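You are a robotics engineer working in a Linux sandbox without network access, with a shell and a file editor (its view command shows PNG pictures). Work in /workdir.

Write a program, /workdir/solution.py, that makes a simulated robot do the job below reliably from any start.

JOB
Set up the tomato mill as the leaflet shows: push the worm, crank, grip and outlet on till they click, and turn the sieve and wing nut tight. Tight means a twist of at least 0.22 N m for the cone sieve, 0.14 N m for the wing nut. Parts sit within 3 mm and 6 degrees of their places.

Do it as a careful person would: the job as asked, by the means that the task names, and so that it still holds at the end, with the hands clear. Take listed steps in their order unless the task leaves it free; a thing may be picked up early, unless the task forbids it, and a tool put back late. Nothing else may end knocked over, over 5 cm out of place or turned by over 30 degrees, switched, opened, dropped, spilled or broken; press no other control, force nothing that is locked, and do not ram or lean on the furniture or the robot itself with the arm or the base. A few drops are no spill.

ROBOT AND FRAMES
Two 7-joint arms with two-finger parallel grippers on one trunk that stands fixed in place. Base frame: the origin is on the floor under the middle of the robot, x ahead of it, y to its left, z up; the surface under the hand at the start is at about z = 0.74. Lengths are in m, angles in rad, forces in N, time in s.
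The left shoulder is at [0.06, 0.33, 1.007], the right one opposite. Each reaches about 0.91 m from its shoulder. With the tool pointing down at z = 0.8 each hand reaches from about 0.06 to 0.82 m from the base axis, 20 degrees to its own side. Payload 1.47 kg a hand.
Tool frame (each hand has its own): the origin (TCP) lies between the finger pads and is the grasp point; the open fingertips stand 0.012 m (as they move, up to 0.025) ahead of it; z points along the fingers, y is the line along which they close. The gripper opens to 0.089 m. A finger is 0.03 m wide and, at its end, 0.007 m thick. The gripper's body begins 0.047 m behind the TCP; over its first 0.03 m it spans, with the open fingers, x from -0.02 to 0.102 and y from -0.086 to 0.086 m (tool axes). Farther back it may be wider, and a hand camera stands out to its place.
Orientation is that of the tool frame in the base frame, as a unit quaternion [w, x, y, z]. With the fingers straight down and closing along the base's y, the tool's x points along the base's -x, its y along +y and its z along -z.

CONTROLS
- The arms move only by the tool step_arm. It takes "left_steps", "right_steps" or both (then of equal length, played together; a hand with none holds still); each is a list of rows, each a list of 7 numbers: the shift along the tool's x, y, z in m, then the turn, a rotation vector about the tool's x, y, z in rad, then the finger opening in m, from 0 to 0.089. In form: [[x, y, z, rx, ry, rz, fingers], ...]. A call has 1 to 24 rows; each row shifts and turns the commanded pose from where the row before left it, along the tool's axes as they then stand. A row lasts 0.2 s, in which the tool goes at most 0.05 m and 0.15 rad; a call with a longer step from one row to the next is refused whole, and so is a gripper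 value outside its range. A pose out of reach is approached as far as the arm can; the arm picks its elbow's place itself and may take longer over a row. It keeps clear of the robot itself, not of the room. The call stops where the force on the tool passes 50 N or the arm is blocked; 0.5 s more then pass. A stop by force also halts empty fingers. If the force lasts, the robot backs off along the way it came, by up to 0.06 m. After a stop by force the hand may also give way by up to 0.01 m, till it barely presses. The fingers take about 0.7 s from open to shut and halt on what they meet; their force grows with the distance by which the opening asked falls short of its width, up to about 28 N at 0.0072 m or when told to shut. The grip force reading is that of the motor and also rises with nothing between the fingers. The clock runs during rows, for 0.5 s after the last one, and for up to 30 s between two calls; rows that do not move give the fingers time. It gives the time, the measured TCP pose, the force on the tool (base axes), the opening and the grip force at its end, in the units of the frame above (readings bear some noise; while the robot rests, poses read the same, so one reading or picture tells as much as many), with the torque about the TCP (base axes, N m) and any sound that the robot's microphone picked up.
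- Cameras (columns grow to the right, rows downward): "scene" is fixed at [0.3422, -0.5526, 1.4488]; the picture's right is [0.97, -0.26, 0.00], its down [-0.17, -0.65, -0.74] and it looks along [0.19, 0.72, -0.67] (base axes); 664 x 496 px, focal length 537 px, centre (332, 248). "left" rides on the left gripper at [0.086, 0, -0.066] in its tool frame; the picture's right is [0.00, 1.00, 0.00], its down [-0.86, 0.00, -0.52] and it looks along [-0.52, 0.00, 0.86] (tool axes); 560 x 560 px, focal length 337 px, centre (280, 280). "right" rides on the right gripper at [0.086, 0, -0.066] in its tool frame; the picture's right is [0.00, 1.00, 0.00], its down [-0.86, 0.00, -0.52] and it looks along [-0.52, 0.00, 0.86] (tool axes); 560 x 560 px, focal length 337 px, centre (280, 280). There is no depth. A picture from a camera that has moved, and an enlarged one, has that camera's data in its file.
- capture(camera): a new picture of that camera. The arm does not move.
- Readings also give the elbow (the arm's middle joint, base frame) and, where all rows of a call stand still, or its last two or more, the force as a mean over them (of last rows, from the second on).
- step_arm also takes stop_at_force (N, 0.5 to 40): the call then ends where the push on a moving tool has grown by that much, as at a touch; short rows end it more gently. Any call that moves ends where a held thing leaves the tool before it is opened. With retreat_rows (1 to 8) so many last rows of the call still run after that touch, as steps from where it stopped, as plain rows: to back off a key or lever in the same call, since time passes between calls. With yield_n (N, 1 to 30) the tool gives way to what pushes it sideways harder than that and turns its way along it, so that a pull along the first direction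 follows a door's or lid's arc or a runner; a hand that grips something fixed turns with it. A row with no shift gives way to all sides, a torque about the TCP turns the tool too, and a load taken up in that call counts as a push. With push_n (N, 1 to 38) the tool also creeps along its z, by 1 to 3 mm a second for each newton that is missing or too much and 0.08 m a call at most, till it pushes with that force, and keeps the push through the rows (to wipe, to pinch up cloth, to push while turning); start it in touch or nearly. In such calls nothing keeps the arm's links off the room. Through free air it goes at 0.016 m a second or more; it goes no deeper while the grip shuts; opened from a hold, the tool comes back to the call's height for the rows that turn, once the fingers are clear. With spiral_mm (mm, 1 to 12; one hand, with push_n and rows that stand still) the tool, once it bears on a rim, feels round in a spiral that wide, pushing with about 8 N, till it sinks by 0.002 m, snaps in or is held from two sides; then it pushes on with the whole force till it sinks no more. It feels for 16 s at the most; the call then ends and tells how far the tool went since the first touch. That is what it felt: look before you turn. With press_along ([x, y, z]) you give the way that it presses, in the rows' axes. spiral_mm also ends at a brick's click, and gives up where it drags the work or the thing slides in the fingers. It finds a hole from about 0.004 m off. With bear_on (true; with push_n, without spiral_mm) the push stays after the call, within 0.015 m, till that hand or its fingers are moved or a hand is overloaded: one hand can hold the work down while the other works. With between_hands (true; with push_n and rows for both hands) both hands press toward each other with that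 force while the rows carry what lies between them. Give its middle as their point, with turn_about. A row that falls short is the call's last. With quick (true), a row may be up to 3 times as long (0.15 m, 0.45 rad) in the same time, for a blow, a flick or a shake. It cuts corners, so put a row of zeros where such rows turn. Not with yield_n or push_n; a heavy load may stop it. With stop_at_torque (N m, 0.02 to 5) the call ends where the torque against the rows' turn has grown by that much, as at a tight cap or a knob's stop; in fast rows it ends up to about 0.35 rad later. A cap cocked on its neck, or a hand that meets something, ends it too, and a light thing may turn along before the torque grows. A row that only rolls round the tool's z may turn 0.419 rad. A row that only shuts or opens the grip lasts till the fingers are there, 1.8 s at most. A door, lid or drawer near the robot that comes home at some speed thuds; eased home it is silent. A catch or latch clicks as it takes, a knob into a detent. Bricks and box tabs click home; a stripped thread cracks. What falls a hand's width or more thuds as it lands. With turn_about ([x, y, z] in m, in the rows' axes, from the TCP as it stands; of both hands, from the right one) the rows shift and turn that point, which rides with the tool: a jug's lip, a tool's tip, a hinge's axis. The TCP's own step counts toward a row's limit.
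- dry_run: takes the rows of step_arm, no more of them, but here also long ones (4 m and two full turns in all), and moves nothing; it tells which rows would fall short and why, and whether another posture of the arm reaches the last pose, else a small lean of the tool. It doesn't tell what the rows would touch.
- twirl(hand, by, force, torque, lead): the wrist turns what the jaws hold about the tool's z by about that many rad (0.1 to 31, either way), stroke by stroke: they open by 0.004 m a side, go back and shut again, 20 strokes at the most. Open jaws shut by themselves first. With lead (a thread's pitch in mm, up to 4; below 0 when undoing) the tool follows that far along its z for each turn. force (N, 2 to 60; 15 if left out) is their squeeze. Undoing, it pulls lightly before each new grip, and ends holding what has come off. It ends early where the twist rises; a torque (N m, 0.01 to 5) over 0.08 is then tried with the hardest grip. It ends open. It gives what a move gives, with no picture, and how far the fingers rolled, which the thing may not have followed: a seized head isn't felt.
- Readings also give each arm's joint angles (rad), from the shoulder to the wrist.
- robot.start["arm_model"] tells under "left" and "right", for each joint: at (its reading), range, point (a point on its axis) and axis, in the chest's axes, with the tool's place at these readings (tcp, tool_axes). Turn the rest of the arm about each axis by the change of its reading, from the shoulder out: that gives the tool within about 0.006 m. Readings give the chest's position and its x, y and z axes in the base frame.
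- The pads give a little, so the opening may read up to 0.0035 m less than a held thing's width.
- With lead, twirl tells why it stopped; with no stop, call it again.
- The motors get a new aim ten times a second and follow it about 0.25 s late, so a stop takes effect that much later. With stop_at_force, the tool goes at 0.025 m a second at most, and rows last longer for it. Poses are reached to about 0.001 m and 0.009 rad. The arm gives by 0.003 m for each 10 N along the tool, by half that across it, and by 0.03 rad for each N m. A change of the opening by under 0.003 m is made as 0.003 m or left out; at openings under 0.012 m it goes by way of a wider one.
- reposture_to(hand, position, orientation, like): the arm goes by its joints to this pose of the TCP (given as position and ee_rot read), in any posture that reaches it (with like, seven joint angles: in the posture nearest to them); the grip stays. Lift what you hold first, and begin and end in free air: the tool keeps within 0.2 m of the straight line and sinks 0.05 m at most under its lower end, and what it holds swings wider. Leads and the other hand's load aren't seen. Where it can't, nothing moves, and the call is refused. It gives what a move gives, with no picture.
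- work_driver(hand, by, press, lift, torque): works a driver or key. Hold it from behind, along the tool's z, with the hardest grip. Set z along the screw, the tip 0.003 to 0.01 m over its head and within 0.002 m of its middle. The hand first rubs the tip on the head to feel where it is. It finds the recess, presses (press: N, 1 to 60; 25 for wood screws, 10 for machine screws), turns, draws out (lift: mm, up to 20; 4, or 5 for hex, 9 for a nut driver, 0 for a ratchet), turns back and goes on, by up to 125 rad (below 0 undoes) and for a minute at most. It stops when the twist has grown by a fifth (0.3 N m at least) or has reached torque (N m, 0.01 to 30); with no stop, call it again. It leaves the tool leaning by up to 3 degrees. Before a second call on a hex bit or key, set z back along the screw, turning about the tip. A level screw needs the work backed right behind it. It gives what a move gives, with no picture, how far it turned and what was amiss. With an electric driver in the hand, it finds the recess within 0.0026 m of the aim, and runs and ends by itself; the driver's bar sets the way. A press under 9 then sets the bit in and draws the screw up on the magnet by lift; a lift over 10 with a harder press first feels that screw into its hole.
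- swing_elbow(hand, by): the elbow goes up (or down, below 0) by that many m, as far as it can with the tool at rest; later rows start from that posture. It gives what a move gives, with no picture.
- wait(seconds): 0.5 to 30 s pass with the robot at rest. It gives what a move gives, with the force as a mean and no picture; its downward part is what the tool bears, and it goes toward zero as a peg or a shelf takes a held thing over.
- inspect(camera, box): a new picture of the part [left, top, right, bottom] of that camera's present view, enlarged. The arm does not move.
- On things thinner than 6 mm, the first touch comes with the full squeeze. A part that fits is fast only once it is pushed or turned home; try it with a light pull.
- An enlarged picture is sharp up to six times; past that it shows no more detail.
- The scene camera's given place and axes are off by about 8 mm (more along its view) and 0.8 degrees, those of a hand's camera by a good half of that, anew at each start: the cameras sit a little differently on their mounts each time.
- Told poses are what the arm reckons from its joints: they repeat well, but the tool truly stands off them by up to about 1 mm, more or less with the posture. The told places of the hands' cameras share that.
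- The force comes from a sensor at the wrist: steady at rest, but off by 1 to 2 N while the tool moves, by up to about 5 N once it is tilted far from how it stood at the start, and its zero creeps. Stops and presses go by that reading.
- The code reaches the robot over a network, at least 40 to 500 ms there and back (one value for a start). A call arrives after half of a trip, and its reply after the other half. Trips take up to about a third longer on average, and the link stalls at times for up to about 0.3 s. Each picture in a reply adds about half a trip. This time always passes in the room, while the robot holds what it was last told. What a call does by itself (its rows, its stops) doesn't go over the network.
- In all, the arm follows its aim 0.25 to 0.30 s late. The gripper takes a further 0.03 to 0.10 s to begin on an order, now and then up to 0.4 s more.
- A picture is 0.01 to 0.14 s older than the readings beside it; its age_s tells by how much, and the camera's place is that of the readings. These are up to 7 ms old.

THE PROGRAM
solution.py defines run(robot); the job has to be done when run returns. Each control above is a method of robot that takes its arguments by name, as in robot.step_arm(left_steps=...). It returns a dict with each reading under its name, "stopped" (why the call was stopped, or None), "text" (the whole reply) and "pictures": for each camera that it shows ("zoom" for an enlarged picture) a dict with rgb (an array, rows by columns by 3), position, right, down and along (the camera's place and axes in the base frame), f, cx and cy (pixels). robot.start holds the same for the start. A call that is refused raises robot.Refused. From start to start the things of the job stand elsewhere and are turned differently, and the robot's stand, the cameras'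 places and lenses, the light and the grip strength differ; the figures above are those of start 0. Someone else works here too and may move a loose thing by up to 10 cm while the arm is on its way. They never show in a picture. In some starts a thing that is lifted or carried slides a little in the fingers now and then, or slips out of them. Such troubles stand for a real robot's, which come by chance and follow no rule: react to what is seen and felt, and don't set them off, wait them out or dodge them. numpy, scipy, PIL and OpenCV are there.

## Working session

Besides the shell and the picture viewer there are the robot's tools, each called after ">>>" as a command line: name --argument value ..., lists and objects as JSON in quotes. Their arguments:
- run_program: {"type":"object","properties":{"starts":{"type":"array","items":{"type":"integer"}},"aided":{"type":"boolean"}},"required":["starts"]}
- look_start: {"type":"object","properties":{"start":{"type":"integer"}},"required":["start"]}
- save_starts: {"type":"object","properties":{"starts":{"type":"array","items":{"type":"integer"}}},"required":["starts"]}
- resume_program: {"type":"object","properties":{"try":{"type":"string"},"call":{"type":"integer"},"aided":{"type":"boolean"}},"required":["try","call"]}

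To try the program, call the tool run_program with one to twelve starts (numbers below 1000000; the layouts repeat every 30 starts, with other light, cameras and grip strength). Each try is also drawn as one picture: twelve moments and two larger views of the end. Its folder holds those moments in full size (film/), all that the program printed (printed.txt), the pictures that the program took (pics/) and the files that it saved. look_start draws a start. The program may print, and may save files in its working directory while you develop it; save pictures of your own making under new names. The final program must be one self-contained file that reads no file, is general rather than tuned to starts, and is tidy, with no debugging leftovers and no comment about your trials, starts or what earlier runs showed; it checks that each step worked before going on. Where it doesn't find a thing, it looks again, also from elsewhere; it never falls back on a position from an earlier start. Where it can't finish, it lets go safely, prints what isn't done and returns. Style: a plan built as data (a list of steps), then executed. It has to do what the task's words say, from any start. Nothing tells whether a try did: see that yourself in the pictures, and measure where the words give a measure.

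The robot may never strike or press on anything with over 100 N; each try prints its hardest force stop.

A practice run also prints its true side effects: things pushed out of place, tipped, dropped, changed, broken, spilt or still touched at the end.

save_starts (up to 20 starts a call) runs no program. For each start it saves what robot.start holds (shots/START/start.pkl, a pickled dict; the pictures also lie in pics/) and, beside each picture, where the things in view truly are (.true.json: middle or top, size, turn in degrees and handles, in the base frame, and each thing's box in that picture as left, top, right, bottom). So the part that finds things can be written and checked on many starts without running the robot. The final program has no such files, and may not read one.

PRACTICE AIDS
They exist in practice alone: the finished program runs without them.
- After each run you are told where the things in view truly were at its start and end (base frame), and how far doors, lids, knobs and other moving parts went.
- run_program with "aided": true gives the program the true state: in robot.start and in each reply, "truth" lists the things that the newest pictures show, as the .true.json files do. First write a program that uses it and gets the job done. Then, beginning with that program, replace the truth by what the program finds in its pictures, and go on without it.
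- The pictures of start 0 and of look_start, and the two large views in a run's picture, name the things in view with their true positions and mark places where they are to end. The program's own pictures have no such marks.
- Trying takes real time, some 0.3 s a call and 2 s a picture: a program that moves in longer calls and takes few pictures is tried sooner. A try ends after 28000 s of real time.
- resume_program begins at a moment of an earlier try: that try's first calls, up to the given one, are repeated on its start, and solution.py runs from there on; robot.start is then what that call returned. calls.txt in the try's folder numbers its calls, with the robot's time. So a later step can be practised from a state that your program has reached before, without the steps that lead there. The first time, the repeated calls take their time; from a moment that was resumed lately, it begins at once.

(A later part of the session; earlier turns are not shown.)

```bash
cd /workdir && cat src/80_fit.py src/46_grasps.py
```

```text
# ---------------------------------------------------------------- fitting parts

STROKE = np.radians(60)     # how far the hand turns a threaded part at a time
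HARDEST_PUSH = 32
TIGHT_ENOUGH = 1.5          # times the twist that is asked


def roll_of(T):
    return np.arctan2(T[1, 0], T[0, 0])


class Fitter(Carrier):
    """Puts parts on the mill, makes them fast and checks them."""

    def seat_of(self, part):
        if part is GRIP:
            return self.poses[CRANK] @ inverse(CRANK.seat) @ GRIP.seat
        return self.mill @ part.seat

    def berths(self, part):
        """Where the grasp that carries the part may leave it."""
        seat, short = self.seat_of(part), 0.056 if part is WORM else part.proud
        turns, costs = spins(part), 0.0
        if part in (CRANK, NUT):
            angles = np.radians(degrees(-90, 90) if part is CRANK else np.r_[degrees(40, 65, 5), degrees(220, 245, 5)])
            turns, costs = np.array([turn(Z * angle) for angle in angles]), 0.2 * np.abs(angles) * (part is CRANK)
        return Berths(seat @ shift(z=short) @ turns, costs, seat[:3, 2] * (part.travel + AHEAD - short))

    def put_on(self, part):
        """Fetches the part and leads it on to the mill, or to its place on the counter."""
        if part in self.mounted:
            return
        rig, berths = self.rig, self.berths(part)
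        hand = self.holder(part) or self.fetch(part, berths)
        place = self.line_up(hand, berths)
        if place is None:
            self.put_down(hand, self.free_spots(part, part.ups[0]))
            raise Setback(f"the {part.name} sat badly in the fingers")
        outside, rig.clicked = rig.tool(hand), False
        if not self.slide(hand, place, -place[:3, 2], 0.002 if part.travel else SAG, feel=part.travel > 0):
            rig.glide(hand, pose(place[:3, 2] * AHEAD) @ outside, pace=0.005)
            raise Setback(f"the {part.name} would not go on")
        self.mounted.append(part)

    def release(self, part):
        """Lets go of a part that is on the mill, and sees where it has come to rest."""
        hand = self.holder(part)
        if hand:
            self.let_go(hand)
            if part is CRANK:
                self.rig.call("wait", seconds=5)
        self.see_on_mill(part)

    def see_on_mill(self, part):
        """Measures a part that should be on the mill, from a second place if need be."""
        rig, seat = self.rig, self.seat_of(part)
        last = inverse(seat) @ self.poses[part]
        height, roll = max(last[2, 3], 0) * (part.travel > 0), 0 if part is CRANK else roll_of(last)
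        guess = seat @ shift(z=height) @ turn(Z * roll)
        middle = apply(guess, part.shape.middle)
        hand = min(HANDS, key=lambda hand: np.linalg.norm(rig.tool(hand)[:3, 3] - middle))
        spread = np.r_[np.full(3, 0.0015), 0.02 + 0.15 * np.abs(seat[:3, 2]) * (part.sides > 0 or part is WORM)]
        rolls = {NUT: np.arange(6) * np.pi / 6, CRANK: (0, -0.06, 0.06), WORM: np.arange(8) * np.pi / 4}.get(part, [0])
        for azimuths in ((), (150, 180, 210), (120, 240)):
            if azimuths:
                self.look_from(hand, viewpoints(middle, 0.22, azimuths, (30, 45)))
            view = rig.picture(hand, middle, part.shape.radius + 0.015) if self.in_sight(hand, part, guess) > 0.2 else None
            fits = [settle([view], part.shape, guess @ shift(z=out) @ turn(Z * angle), spread, (3, 2, 1, 0.6),
                           self.things(part), 300)
                    for angle in rolls for out in ((0, 0.005) if part.travel and part is not WORM else [0]) if view]
            T, support = max(fits, key=lambda entry: entry[1], default=(None, 0))
            if support > 0.35:
                self.poses[part] = T
                return
        self.mounted.remove(part)
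        del self.poses[part]
        raise Setback(f"the {part.name} is not where it was put")

    def misturn(self, part):
        """How far a part is turned about its axis from how it should be, where that matters."""
        roll = roll_of(inverse(self.seat_of(part)) @ self.poses[part])
        return np.angle(np.exp(1j * roll * part.sides)) / part.sides if part in (CRANK, DISH) else 0.0

    def misfit(self, part):
        """How far a part is from its seat: sideways, along its axis, and by what angle."""
        off = inverse(self.seat_of(part)) @ self.poses[part]
        return np.hypot(*off[:2, 3]), off[2, 3], max(abs(self.misturn(part)), angle_of(off[:3, 2], Z))

    def lead_on(self, part):
        """Takes a new hold of a part that is on the mill, and leads it to its seat."""
        self.release(part)
        rig, T, seat = self.rig, self.poses[part], self.seat_of(part) @ shift(z=part.proud)
        off = inverse(seat) @ T
        place = seat @ turn(Z * (roll_of(off) - self.misturn(part)))
        moves = backed(HOVER, 0) + drawn(-seat[:3, 2], off[2, 3])
        way, = self.make_room(part, lambda without: [self.best_way(LEADING[part], self.lying(part), moves, (part, *without))])
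        if not np.isfinite(way.cost):
            raise Setback(f"no hand can get at the {part.name}")
        self.begin(way)
        self.seize(part, way, T)
        self.look_at_load(way.hand)
        rig.glide(way.hand, place @ shift(z=off[2, 3]) @ inverse(self.held[way.hand][1]), pace=0.002, spin=0.02)
        if part.travel and not self.slide(way.hand, place, -seat[:3, 2], 0.005 if part is WORM else 0.002):
            raise Setback(f"the {part.name} would not go on")

    def true_up(self, part):
        """Lets go of the part, and sets it right till it is turned as it should be and stands where it should."""
        self.release(part)
        for _ in range(3):
            if abs(self.misturn(part)) < np.radians(1.5) and (part.travel or self.misfit(part)[0] < 1.3 * MM):
                break
            self.lead_on(part)
            self.release(part)

    def push_till_click(self, hand, direction):
        """Pushes harder by degrees till a click is heard or the hand slides on, then eases off."""
        rig, start = self.rig, self.rig.tool(hand)[:3, 3]
        for force in range(8, HARDEST_PUSH + 1, 4):
            if rig.clicked or (rig.tool(hand)[:3, 3] - start) @ direction > 0.009:
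                break
            rig.push(hand, direction, force, 7, yield_n=2)
        rig.push(hand, direction, 1, 10, yield_n=2)

    def click(self, part):
        """Pushes the part home with the hand that holds it, or else with the fingertips on its end."""
        rig, hand, outward = self.rig, self.holder(part), self.seat_of(part)[:3, 2]
        if hand:
            self.push_till_click(hand, -outward)
            self.let_go(hand)
        if not rig.clicked:
            self.see_on_mill(part)
            around = Berths(self.poses[part] @ spins(BUSH))
            way, = self.make_room(part, lambda without: [
                self.best_way(PRESSING[part], around, drawn(outward, 0.025, 0), (part, WORM, *without))])
            if not np.isfinite(way.cost):
                raise Setback(f"no hand can press on the {part.name}")
            self.begin(way)
            rig.arrive(way.hand, pose(outward * 0.018) @ way.tools[1])
            rig.glide(way.hand, pose(-outward * (self.misfit(part)[1] + 0.005)) @ way.tools[1], pace=0.002, stop_at_force=5)
            self.push_till_click(way.hand, -outward)
            rig.glide(way.hand, pose(outward * 0.028) @ rig.tool(way.hand), pace=0.007)
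        if not rig.clicked:
            raise Setback(f"the {part.name} did not click")
        self.poses[part] = self.poses[part] @ shift(z=-self.misfit(part)[1])

    def tighten(self, part):
        """Turns the part down its thread, stroke by stroke, till it bears well over the twist that is asked."""
        self.release(part)
        rig, seat = self.rig, self.seat_of(part)
        T = seat @ shift(z=part.proud / 2) @ turn(Z * roll_of(inverse(seat) @ self.poses[part]))
        starts = [T @ spin @ turn(Z * lead) for spin in spins(part) for lead in (-0.2, 0, 0.13, 0.3)[not part.sides:][:2 + part.sides]]
        forth = screwed(T, *np.linspace(0, STROKE, 5))
        # The fingers can't grip across the wings, so after a stroke one of them flicks the near wing on.
        flick = [(forth[-1][0], shift(0, aside, -0.0175)) for aside in (0, 0.045, 0)] * (part is NUT)
        way, = self.make_room(part, lambda without: [
            self.best_way(TURNING[part], Berths(np.array(starts)), backed(HOVER) + forth + flick, (part, WORM, *without))])
        if not np.isfinite(way.cost):
            raise Setback(f"no hand can turn the {part.name}")
        hand, arc = way.hand, way.tools[1:6]
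        self.begin(way)
        self.reach_in(hand, arc[0])
        due = int(part.turns * 2 * np.pi / (np.pi if flick else STROKE))
        held_fast = 0
        for stroke in range(2 * due + 6):
            rig.grip(hand, 0)
            ahead = staged(rig.tool(hand), forth[1:])
            rig.glide(hand, *ahead, spin=0.09 if stroke < due - 1 else 0.022, stop_at_torque=2 * part.twist + 0.08)
            borne, turned = rig.twisting(hand, T), apart(rig.tool(hand), arc[0])[1]
            across_wings = rig.gap(hand) > way.grasp.width + 0.012
            rig.grip(hand, way.grasp.opening)
            tight = borne - rig.twisting(hand, T) > TIGHT_ENOUGH * part.twist
            if flick and not tight and not across_wings and turned > 0.9 * STROKE:
                rig.glide(hand, way.tools[6])
                rig.glide(hand, way.tools[7], pace=0.005, stop_at_force=12)
                rig.glide(hand, way.tools[8], arc[-1])
            rig.glide(hand, *arc[int(min(turned / STROKE, 0.99) * 4)::-1], spin=0.14)
            held_fast = held_fast + 1 if tight else 0
            if held_fast == 2:
                break
        rig.glide(hand, way.tools[0])
        self.poses[part] = seat
        if held_fast < 2:
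            raise Setback(f"the {part.name} did not come tight")

    def check(self, part):
        """Lets go of the part and makes sure that it sits in its place."""
        self.release(part)
        sideways, along, angle = self.misfit(part)
        if np.hypot(sideways, along) > (2.5 if part.travel else 2) * MM or angle > np.radians(4):
            if not part.travel:
                self.mounted.remove(part)
            raise Setback(f"the {part.name} is {np.hypot(sideways, along) / MM:.1f} mm and "
                          f"{np.degrees(angle):.0f} degrees off its place")
        seat = self.seat_of(part)
        self.poses[part] = seat @ turn(Z * roll_of(inverse(seat) @ self.poses[part]))

    def take_stock(self, part):
        """After a setback: makes sure where everything is, and that no hand holds another part than this one."""
        for hand, (load, _) in list(self.held.items()):
            if self.rig.gap(hand) < 1.2 * MM or self.look_at_load(hand) < 0.25:
                self.let_go(hand)
                self.find_again(load)
            elif load is not part:
                self.put_down(hand, self.free_spots(load, load.ups[0]))
        for each in PARTS:
            if each not in self.poses and not self.holder(each):
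                self.search(each)

    def withdraw(self):
        """Lets go of everything, on the mill or on the counter, and takes both hands clear."""
        for hand in sorted(HANDS, key=lambda hand: self.rig.tool(hand)[2, 3]):
            if hand in self.held:
                part = self.held[hand][0]
                if part in self.mounted or self.rig.gap(hand) < 1.2 * MM:
                    self.let_go(hand)
                else:
                    self.put_down(hand, self.free_spots(part, part.ups[0]))
            self.park(hand)

    def find_again(self, part):
        if part in self.mounted:
            self.see_on_mill(part)
        else:
            self.search(part, self.poses[part][:3, 3])


# ---------------------------------------------------------------- grasps

@dataclass(eq=False)
class Grasp:
    tool: np.ndarray    # the tool's pose in the part's frame
    width: float        # what the fingers read when they hold it
    opening: float      # how wide they are when they come and go
    cost: float = 0.0


def pinches(width, low, high, tilts, floor=-1000, past=None, frame=np.eye(4), spare=16, cost=0.0):
    """Grasps that close along a frame's y on its z axis between low and high (mm).

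    The tool leans from that axis by each of the tilts (degrees), with its camera on either side. The
    fingers stay above floor, and reach no farther than past beyond the axis.
    """
    tip = fingertip(width * MM) / MM
    pad = np.array([(x, 0, tip - z) for x in np.linspace(-14, 14, 15) for z in np.linspace(1.5, 22.5, 15)])
    corners = np.array([(x, 0, tip - z) for x in (-12, 12) for z in (4, 36)])
    grasps = []
    for tilt in np.radians(tilts):
        T = turn(Y * (np.pi + tilt))
        spots = apply(T, pad)
        rise = max((low + high) / 2 - spots[:, 2].mean(), floor + 4 - apply(T, corners)[:, 2].min())
        touching = spots[(spots[:, 2] + rise > low) & (spots[:, 2] + rise < high)]
        aside = -touching[:, 0].mean()
        if past is not None:
            aside = max(aside, 4 - past - apply(T, corners)[:, 0].min())
        T = frame @ shift(aside * MM, 0, rise * MM) @ T
        grasps += [Grasp(T @ turn(Z * roll), width * MM, (width + spare) * MM, cost) for roll in (0, np.pi)]
    return grasps


def presses(top, gap, tilts):
    """Poses in which the corners of the fingers, gap apart, touch a part's end at the height top (mm)."""
    grasps = []
    for tilt in np.radians(tilts):
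        T = turn(Y * (np.pi + tilt))
        corner = apply(T, (-0.012, 0, fingertip(gap * MM) - 0.00455))
        T = pose(Z * (top + 4) * MM - corner) @ T
        grasps += [Grasp(T @ turn(Z * roll), gap * MM, gap * MM, 0.2 * tilt) for roll in (0, np.pi)]
    return grasps


def rim(x, y, outward):
    """The frame for pinching a wall that stands at (x, y) in mm."""
    return aimed((x * MM, y * MM, 0), Z, np.cross(outward, Z))


def degrees(first, last, step=15):
    return np.arange(first, last + 1, step)


GRASPS = {
    WORM: pinches(40, 97, 127, [90], past=12),
    BUSH: pinches(28, 0, 10, degrees(0, 50, 10), floor=1.8),
    CRANK: (pinches(8, 35, 60, degrees(45, 135), past=10.3, frame=aimed(0.012 * Z, X, Y))
            + pinches(8, 35, 60, degrees(45, 135), past=10.3, frame=aimed(0.012 * Z, X, -Y))
            + pinches(25, 0, 20, degrees(-90, 30), floor=2)),
    NUT: pinches(20, 0, 14, degrees(-50, 50, 10), floor=3),
    GRIP: pinches(25, 31, 51, (0, 15)) + pinches(25, 31, 51, (20, 30, 45, 60, 70, 75, 82, 90), past=10.3),
    SIEVE: pinches(43, 30, 55, (50, 60, 75, 90, 105), floor=30),
    OUTLET: pinches(42, 20, 38, degrees(0, 135)),
    HOPPER: pinches(6.5, 58, 76, degrees(-30, 30), floor=59, frame=rim(0, 59, Y)),
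    PUSHER: pinches(28, 91, 107, degrees(0, 90)) + pinches(28, 91, 107, degrees(45, 90), past=11.5, cost=0.1),
    DISH: [grasp for frame in (rim(40, 19, X), rim(40, -19, X), rim(0, 55, Y))
           for grasp in pinches(4, 14, 36, degrees(-45, 45), floor=10, frame=frame)],
    CUP: pinches(56, 30, 46, degrees(0, 75)) + pinches(10, 28, 46, (-20, 0, 20), frame=rim(0, 23, Y), cost=0.7),
}
# For parts that are on the mill: grasps to lead them on, poses to press them home, grasps to turn them.
LEADING = {**GRASPS, WORM: pinches(38.5, 155, 185, [90], past=12), 
           CRANK: pinches(25, 0, 20, (*degrees(-90, -30), 30), floor=2)}
PRESSING = {WORM: presses(233, 0, (35, 50, 65)), CRANK: presses(20, 11, (35, 45, 55, 70)),
            GRIP: presses(57, 0, (75, 85)), OUTLET: presses(38, 31, (50, 65, 80))}
TURNING = {NUT: pinches(20, 6, 24, (40, 45, 50), floor=2, spare=36)[1::2],
           SIEVE: pinches(59.4, 0, 12, (60, 75, 90), floor=0, past=14, spare=12)}


def spins(part, count=24):
    """The moves about its own axis that leave a part as it was."""
    count = part.sides or count
    return np.array([turn(Z * 2 * np.pi * k / count) for k in range(count)])
```

```bash
cd /workdir && cat src/25_parts.py src/50_rig.py src/55_bench.py
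```

```text
# ---------------------------------------------------------------- the mill and its parts
# The mill's frame lies where the axes of barrel and throat cross: y along the barrel to its mouth, z up.
# A part's frame has z along its axis; each part goes to its seat against its own z. Sizes are in mm.

AXIS_HEIGHT = 0.130
MILL = Shape(
    lathe([(6.4, -46), (14, -46), (14, -38), (26, -38), (26, -33), (28, -33), (28, -26), (26, -26), (26, 37.2),
           (28, 37.2), (28, 43), (26, 43), (26, 56), (21.2, 56), (21.2, -32), (6.4, -32), (6.4, -46)],
          aimed((0, 0, 0), Y, Z)),
    lathe([(17.6, 18), (22.5, 10), (22.5, 55), (19, 55), (17.6, 53), (17.6, 18)]),
    lathe([(0, -122.6), (26, -122.6), (14, -110), (12, -42), (16, -26), (0, -26)], shift(y=0.006)),
    prism(rounded(42.6, 39, 1.5, 3), -130, -122.6, shift(y=0.006)))
LEAFLET = Shape(prism([(0, -210), (2, -210), (2, 210), (0, 210)], 0, 297, shift(z=0.006) @ turn(Y * np.pi / 6)))
WORM_REST = Shape(prism(rounded(50, 24, 1, 2), 0, 4),
                  *[prism([(8, 4), (24, 4), (24, 16), (20, 21.5)], low, low + 14, aimed((0, 0, 0), side * X, side * Y))
                    for side in (1, -1) for low in (-41, 27)])


def worm_shape():
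    z = np.linspace(61.8, 232.5, 150)[:, None]
    round_it = np.arange(16) * 2 * np.pi / 16
    angle = round_it + 2 * np.pi * (z - 62) / 20
    crest, core = np.interp(z, (147.5, 233), (20.55, 10.9)), np.interp(z, (147.5, 233), (12.3, 6.5))
    radius = core + (crest - core) * (0.5 + 0.5 * np.cos(round_it)) ** 1.9
    rings = np.stack([radius * np.cos(angle), radius * np.sin(angle), z + 0 * angle], -1) * MM
    return Shape(lathe([(0, 0), (3.1, 0), (3.9, 0.8), (3.9, 15.4), (5.2, 15.4), (6, 16.2), (6, 62), (0, 62)], sides=24),
                 smooth=[np.concatenate([rings[:1] * Z, rings, rings[-1:] * Z])])


def crank_shape():
    return Shape(lathe([(6.3, 0), (12.5, 0), (12.5, 20), (6.3, 20), (6.3, 0)]),
                 prism([(10, -7), (80, -7), (80, 7), (10, 7)], 8.2, 15.8),
                 lathe([(0, 4.5), (12.5, 4.5), (12.5, 19.5), (4, 19.5), (4, 49.2), (3.2, 50), (0, 50)], shift(0.09)))


def nut_shape():
    wing = [(9.8, 3.6), (21, 10.9), (21, 22.9), (19, 24.7), (14.3, 24.7), (12.2, 22.9), (9.15, 13.8)]
    return Shape(lathe([(4.3, 0), (10, 0), (10, 13.8), (4.3, 13.8), (4.3, 0)]),
                 *[prism(wing, -2, 2, aimed((0, 0, 0), -side * Y, side * X)) for side in (1, -1)])


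def dish_shape():
    levels = ((5.4, 0, 16), (1.8, 1.5, 16), (0, 5.6, 16), (0, 34.6, 16), (1.4, 36, 14.6), (2.7, 36, 13.3),
              (4.1, 34.6, 11.9), (4.6, 4, 11.4))
    rings = [np.c_[rounded(42.8 - inset, 57.9 - inset, corner), np.full(20, z)] for inset, z, corner in levels]
    return Shape(smooth=[MM * np.array([rings[0] * Z, *rings, rings[-1] * Z])])


def pusher_shape():
    return Shape(smooth=[lathe([(0, 0), (11, 0), (13.2, 2.2), (13.2, 27), (17.6, 27), (19, 28.4), (19, 33.8), (17.6, 35.2),
                                (11, 35.2), (9, 68.2), (14, 90.5), (14, 106.9), (12.1, 110.1), (7.3, 112.3), (0, 113)])])


def turned_shape(*profile):
    return Shape(lathe(profile + profile[:1] * (profile[0][0] > 0)))


def dome(radius, top):
    """The rounded end of a wooden part."""
    return (radius, top - 6), (radius - 0.8, top - 3), (radius - 3, top - 0.8), (radius - 6, top), (0, top)


def seat(y, z, along, across=-Z):
    return aimed((0, y * MM, z * MM), along, across)


@dataclass(eq=False)
class Part:
    name: str
    shape: Shape
    colour: tuple       # red against green and green against blue, beside the counter's
    seat: np.ndarray    # its pose on the mill
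    travel: float       # how far it slides to its seat
    sides: int          # how often it looks the same in a turn about its axis; 0 if it is round
    ups: tuple          # the directions that can point up where it rests, the usual one first
    proud: float = 0.0  # how far it stands off its seat until it is made fast
    turns: float = 0.0  # the length of its thread
    twist: float = 0.0  # the torque at which it counts as tight


STEEL, WHITE, RED, WOOD = (-0.01, -0.01), (0.015, 0.04), (0.77, 0.08), (0.14, 0.21)
BRASS, GREEN = (0.105, 0.3), (-0.115, 0.12)
WORM = Part("worm", worm_shape(), WHITE, seat(-91.3, 0, Y), 0.1473, 0, (-X,), proud=0.0012)
BUSH = Part("bush", turned_shape((7.4, 0), (14, 0), (14, 10), (7.4, 10), (6.4, 9), (6.4, 1)),
            BRASS, seat(-46, 0, -Y), 0.0453, 0, (Z, X))
CRANK = Part("crank", crank_shape(), STEEL, seat(-56.3, 0, -Y), 0.035, 1, (Y, -Y, Z - 0.05 * X), proud=0.0012)
NUT = Part("wing nut", nut_shape(), STEEL, seat(-76.6, 0, -Y), 0.0147, 2, (Z, Y), proud=0.0038, turns=3, twist=0.14)
GRIP = Part("grip", turned_shape((0, 30), (4.3, 30), (4.3, 0), (10, 0), (12.5, 31), *dome(12.5, 57)),
            WOOD, seat(-76.4, -90, -Y), 0.030, 0, (Z, X + 0.08 * Z, -Z), proud=0.0012)
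SIEVE = Part("sieve", turned_shape((26.4, 0), (29.7, 0), (29.7, 12), (24, 12), (24, 16), (14.8, 98), (14.5, 109),
                                   (11.8, 109), (21.2, 16), (21.2, 9), (26.4, 9)),
             STEEL, seat(47.6, 0, Y), 0.093, 0, (Z, X - 0.157 * Z), proud=0.003, turns=0.5, twist=0.22)
OUTLET = Part("outlet", turned_shape((15.3, 0), (18.5, 0), (18.5, 21.5), (21, 38), (17.5, 38), (15.3, 21.5)),
              RED, seat(146.5, 0, Y), 0.010, 0, (Z, X + 0.066 * Z, -Z), proud=0.0012)
HOPPER = Part("hopper", turned_shape((14.4, 0), (17.2, 0), (17.2, 14), (20.5, 14), (61.3, 55.5), (61.3, 76),
                                     (58.3, 76), (58.3, 58), (22, 22), (14.4, 22)),
              RED, seat(0, 37.4, Z, X), 0.0176, 0, (Z, X + 0.795 * Z, -Z))
PUSHER = Part("pusher", pusher_shape(), WOOD, seat(0, 31.5, Z, X), 0.082, 0, (Z, X - 0.07 * Z))
DISH = Part("dish", dish_shape(), WHITE, seat(102.7, -130, Z, Y), 0.0, 2, (Z,))
CUP = Part("cup", turned_shape((0, 0), (25.4, 0), (28.4, 44.8), (25.3, 44.8), (22.5, 6.7), (0, 6.7)),
           GREEN, seat(187.7, -130, Z, X), 0.0, 0, (Z, X + 0.077 * Z, -Z))
PARTS = (HOPPER, OUTLET, CUP, PUSHER, GRIP, BUSH, SIEVE, DISH, WORM, CRANK, NUT)


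def resting(part, up, height=None):
    """The part's pose where it rests with its middle over the origin; its z axis leans toward x."""
    T = inverse(aimed((0, 0, 0), up, X if abs(unit(up)[2]) > 0.9 else Z))
    middle = apply(T, part.shape.middle)
    lift = -apply(T, part.shape.corners)[:, 2].min() if height is None else height - middle[2]
    return shift(-middle[0], -middle[1], TABLE + lift) @ T


def rests_of(part, usual):
    """The poses in which to look for a part: as it is laid out, or any way that it can come to lie."""
    lying = [resting(part, up) for up in part.ups[:1 if usual else None]]
    if part is WORM:
        lying = [resting(part, -X, 0.026 if usual else 0.022)]
    rests = []
    for T in lying:
        upright = abs(T[2, 2]) > 0.99
        sides = part.sides if upright else 1
        count = int(2 * np.pi * np.clip(part.shape.radius, 0.03, 0.06) / (0.007 * sides)) if sides else 1
        rests += [turn(Z * 2 * np.pi * k / (count * max(sides, 1))) @ T for k in range(count)]
    return rests


# ---------------------------------------------------------------- the robot

class Setback(Exception):
    """Something did not go as planned; the step may be tried again."""


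class Rig:
    """The robot's controls in terms of poses, with the newest readings."""

    def __init__(self, robot):
        self.robot, self.readings = robot, dict(robot.start)
        chest = pose(robot.start["chest position"], np.array(robot.start["chest axes"]).T)
        self.arms = {hand: Arm(hand, robot.start["arm_model"][hand], chest) for hand in HANDS}
        self.eyes = {hand: Eye(robot.start["pictures"][hand]) for hand in HANDS}
        self.asked = dict.fromkeys(HANDS, OPEN)
        self.trim = dict.fromkeys(HANDS, np.eye(4))
        self.clicked = False    # whether the last sound of a push fit was one that took

    def call(self, control, **arguments):
        try:
            reply = getattr(self.robot, control)(**arguments)
        except self.robot.Refused as refusal:
            raise Setback(f"{control} was refused: {refusal}") from None
        self.readings.update(reply)
        for sound in re.findall("snap|click|pop", str(reply.get("heard"))):
            self.clicked = sound != "pop"
        return reply

    def joints(self, hand):
        return np.array(self.readings[hand + "_joint angles"])

    def gap(self, hand):
        return round(float(np.clip(self.readings[hand + "_finger_gap"], 0, OPEN)), 4)

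    def force(self, hand):
        return np.array(self.readings[hand + "_contact_force"])

    def torque(self, hand):
        return np.array(self.readings[hand + "_wrist_torque"])

    def told(self, hand):
        rotation = Rotation.from_quat(np.roll(self.readings[hand + "_ee_rot"], -1)).as_matrix()
        return pose(self.readings[hand + "_position"], rotation)

    def tool(self, hand):
        return self.trim[hand] @ self.told(hand)

    def rest(self):
        return self.call("wait", seconds=0.5)

    def rows(self, hand, steps, **options):
        rows = [[*map(float, step), float(self.asked[hand])] for step in steps]
        return self.call("step_arm", **{hand + "_steps": rows}, **options)

    def glide(self, hand, *goals, pace=0.02, spin=0.1, **options):
        """Moves the tool straight through the goals, by pace (m) and spin (rad) a row at most."""
        poses = [self.tool(hand)]
        for goal in goals:
            poses += between(poses[-1], goal, pace, spin)
        steps = [untwist(inverse(a) @ b) for a, b in zip(poses, poses[1:])]
        for first in range(0, len(steps), 24):
            reply = self.rows(hand, steps[first:first + 24], **options)
            if reply["stopped"]:
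                break
        return reply

    def arrive(self, hand, goal, **options):
        """Glides to a goal in free air, and makes up for what the arm falls short."""
        for _ in range(3):
            distance, angle = apart(self.tool(hand), goal)
            if distance < 1.1 * MM and angle < 0.012 or self.glide(hand, goal, **options)["stopped"]:
                break

    def push(self, hand, direction, force, rows, **options):
        """Bears along a direction with a force for the time of some rows."""
        along = self.tool(hand)[:3, :3].T @ direction
        return self.rows(hand, [np.zeros(6)] * rows, push_n=force, press_along=along.tolist(), **options)

    def twisting(self, hand, T):
        """The torque on the tool about the z axis of a pose."""
        return (self.torque(hand) + np.cross(self.tool(hand)[:3, 3] - T[:3, 3], self.force(hand))) @ T[:3, 2]

    def grip(self, hand, opening):
        self.asked[hand] = min(max(opening, 0.0), OPEN)
        return self.rows(hand, [np.zeros(6)])

    def swing(self, hand, q):
        """Goes straight by the joints to a posture, in legs over which the tool's path bends little."""
        arm, now = self.arms[hand], self.joints(hand)
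        places = arm.tcp(np.linspace(now, q, 21))[:, :3, 3]
        bend = np.linalg.norm(places - np.linspace(places[0], places[-1], 21), axis=1).max()
        dip, span = places[[0, -1], 2].min() - places[:, 2].min(), np.abs(q - now).max()
        if bend < 0.15 and dip < 0.035:
            goal = arm.tcp(q)[0]
            quaternion = np.roll(Rotation.from_matrix(goal[:3, :3]).as_quat(), 1)
            try:
                return self.call("reposture_to", hand=hand, position=(goal[:3, 3] - self.eyes[hand].offset).tolist(),
                                 orientation=quaternion.tolist(), like=q.tolist())
            except Setback:
                if span < 0.2:
                    raise
        reply = self.swing(hand, (now + q) / 2)
        return reply if reply["stopped"] else self.swing(hand, q)

    def picture(self, hand, point=None, radius=None):
        """The hand camera's whole view, or the part of it round a point; None if the point is out of view."""
        eye = self.eyes[hand]
        if point is None:
            picture = self.call("capture", camera=hand)["pictures"][hand]
        else:
            x, y, z = apply(inverse(self.tool(hand) @ eye.mount), point)
            middle = np.array([x, y]) / max(z, 0.01) * eye.f + eye.centre
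            half = int(np.clip(radius / max(z, 0.01) * eye.f, eye.size / 12, eye.size / 2))
            if (np.abs(middle - eye.size / 2) > (eye.size + half) / 2).any():
                return None
            left, top = np.clip(middle - half, 0, eye.size - 2 * half).astype(int).tolist()
            reply = self.call("inspect", camera=hand, box=[left, top, left + 2 * half, top + 2 * half])
            picture = reply["pictures"]["zoom"]
        view = View(picture, eye, self.gap(hand))
        self.trim[hand] = view.tool @ inverse(self.told(hand))
        return view


# ---------------------------------------------------------------- the bench: what stands where

def other(hand):
    return HANDS[1 - HANDS.index(hand)]


def load_balls(part, T=np.eye(4)):
    """A part as small balls, in the frame in which T gives its pose."""
    points = apply(T, part.shape.skin[::len(part.shape.skin) // 250 + 1])
    return np.c_[points, np.full(len(points), 0.002)]


def swept(poses, balls):
    """The balls as each of the poses carries them, in one list."""
    return np.c_[spread_out(poses, balls[:, :3]).reshape(-1, 3), np.tile(balls[:, 3], len(poses))]


def viewpoints(target, distance, azimuths, elevations):
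    """Camera poses that look at the target from the given directions (degrees), rolled every way."""
    poses = []
    for azimuth, elevation in np.radians(list(itertools.product(azimuths, elevations))):
        out = np.array([np.cos(azimuth) * np.cos(elevation), np.sin(azimuth) * np.cos(elevation), np.sin(elevation)])
        level = aimed(target + distance * out, -out, (-np.sin(azimuth), np.cos(azimuth), 0))
        poses += [level @ turn(Z * roll) for roll in np.radians(degrees(0, 330, 30))]
    return np.array(poses)


class Bench:
    """Knows where the mill and its parts are, and moves the arms among them."""

    def __init__(self, rig):
        self.rig = rig
        self.mill = None
        self.floor = TABLE + 0.12   # the arms stay above this until the parts are found
        self.fixtures = []          # (shape, pose) of the mill, the leaflet and the worm's rest
        self.poses = {}             # of the parts that no hand holds
        self.held = {}              # for a hand, its part and the part's pose in the tool's frame
        self.mounted = []           # the parts that are on the mill or in their places
        self.homes = {}             # for a hand, the posture in which it waits

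    def things(self, *but):
        return self.fixtures + [(part.shape, T) for part, T in self.poses.items() if part not in but]

    def loose(self, *but):
        return [part for part in self.poses if part not in self.mounted and part not in but]

    def carried(self, hand):
        """The hand with its load, as balls in the tool's frame."""
        balls = hand_balls(self.rig.gap(hand))
        return np.concatenate([balls, load_balls(*self.held[hand])]) if hand in self.held else balls

    def room(self, things, beside=None, posture=None):
        """The room with the given things in it, and with the arm named by beside, as it is or in a posture."""
        if beside is None:
            return Room(self.mill, self.floor, things)
        arm, q = self.rig.arms[beside], self.rig.joints(beside) if posture is None else posture
        balls = np.concatenate([np.c_[arm.bulk(q)[0], arm.radii], swept(arm.tcp(q), self.carried(beside)[::2])])
        return Room(self.mill, self.floor, things, balls)

    def travel(self, hand, q, make_way=True):
        """Takes an arm to a posture. The other arm is parked first if it is in the way."""
        rig, arm = self.rig, self.rig.arms[hand]
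        if np.abs(rig.joints(hand) - q).max() < 0.03:
            return
        if make_way and self.in_the_way(hand, np.linspace(rig.joints(hand), q, 8)[1:]):
            self.park(other(hand))
        path = route(arm, self.room(self.things(), other(hand)), rig.joints(hand), q, self.carried(hand),
                     hand in self.held)
        if path is None:
            raise Setback(f"the {hand} arm finds no free way")
        for posture in path:
            reply = rig.swing(hand, posture)
            if reply["stopped"]:
                raise Setback(f"the {hand} arm stopped on its way: {reply['stopped']}")
        rig.rest()

    def in_the_way(self, hand, q):
        """Whether the other arm is near this one in any of the postures."""
        arm, second = self.rig.arms[hand], self.rig.arms[other(hand)]
        bulk = np.concatenate([*arm.bulk(q), arm.tcp(q)[:, :3, 3]])
        beside = np.concatenate([*second.bulk(self.rig.joints(other(hand))), [self.rig.tool(other(hand))[:3, 3]]])
        return cdist(bulk, beside).min() < 0.2

    def home(self, hand):
        """The posture in which an arm waits at its side and overlooks the counter."""
        if hand not in self.homes:
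            y = self.mill[1, 3] + (0.34 if hand == "left" else -0.36)
            x = min(0.3, self.mill[0, 3] - 0.25)
            middle = apply(self.mill, (-0.08, 0.2 if hand == "left" else 0, -AXIS_HEIGHT))
            cameras = [aimed((x, y, z), middle - (x, y, z), X) @ turn(Z * roll)
                       for z in (1.17, 1.22) for roll in np.radians(degrees(0, 330, 30))]
            self.homes[hand] = self.handiest(hand, np.array(cameras) @ inverse(CAMERA), 0.0, self.room(self.fixtures))
        return self.homes[hand]

    def park(self, hand):
        if apart(self.rig.tool(hand), self.rig.arms[hand].tcp(self.home(hand))[0])[0] > 0.02:
            self.travel(hand, self.home(hand), make_way=False)

    def handiest(self, hand, tools, costs, room):
        """The posture for the handiest of the tool poses."""
        costs = costs + crowding(room.around(tools, self.carried(hand)) - 0.015, 0.025)
        fitting = np.isfinite(costs)
        reach, q = follow(self.rig.arms[hand], room, tools[fitting, None], self.rig.joints(hand))
        if not np.isfinite(reach).any():
            raise Setback(f"the {hand} hand cannot get where it is needed")
        return q[np.argmin(costs[fitting] + reach)]

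    def look_from(self, hand, cameras, costs=0.0):
        tools = cameras @ inverse(self.rig.eyes[hand].mount)
        self.travel(hand, self.handiest(hand, tools, costs, self.room(self.things())))
```

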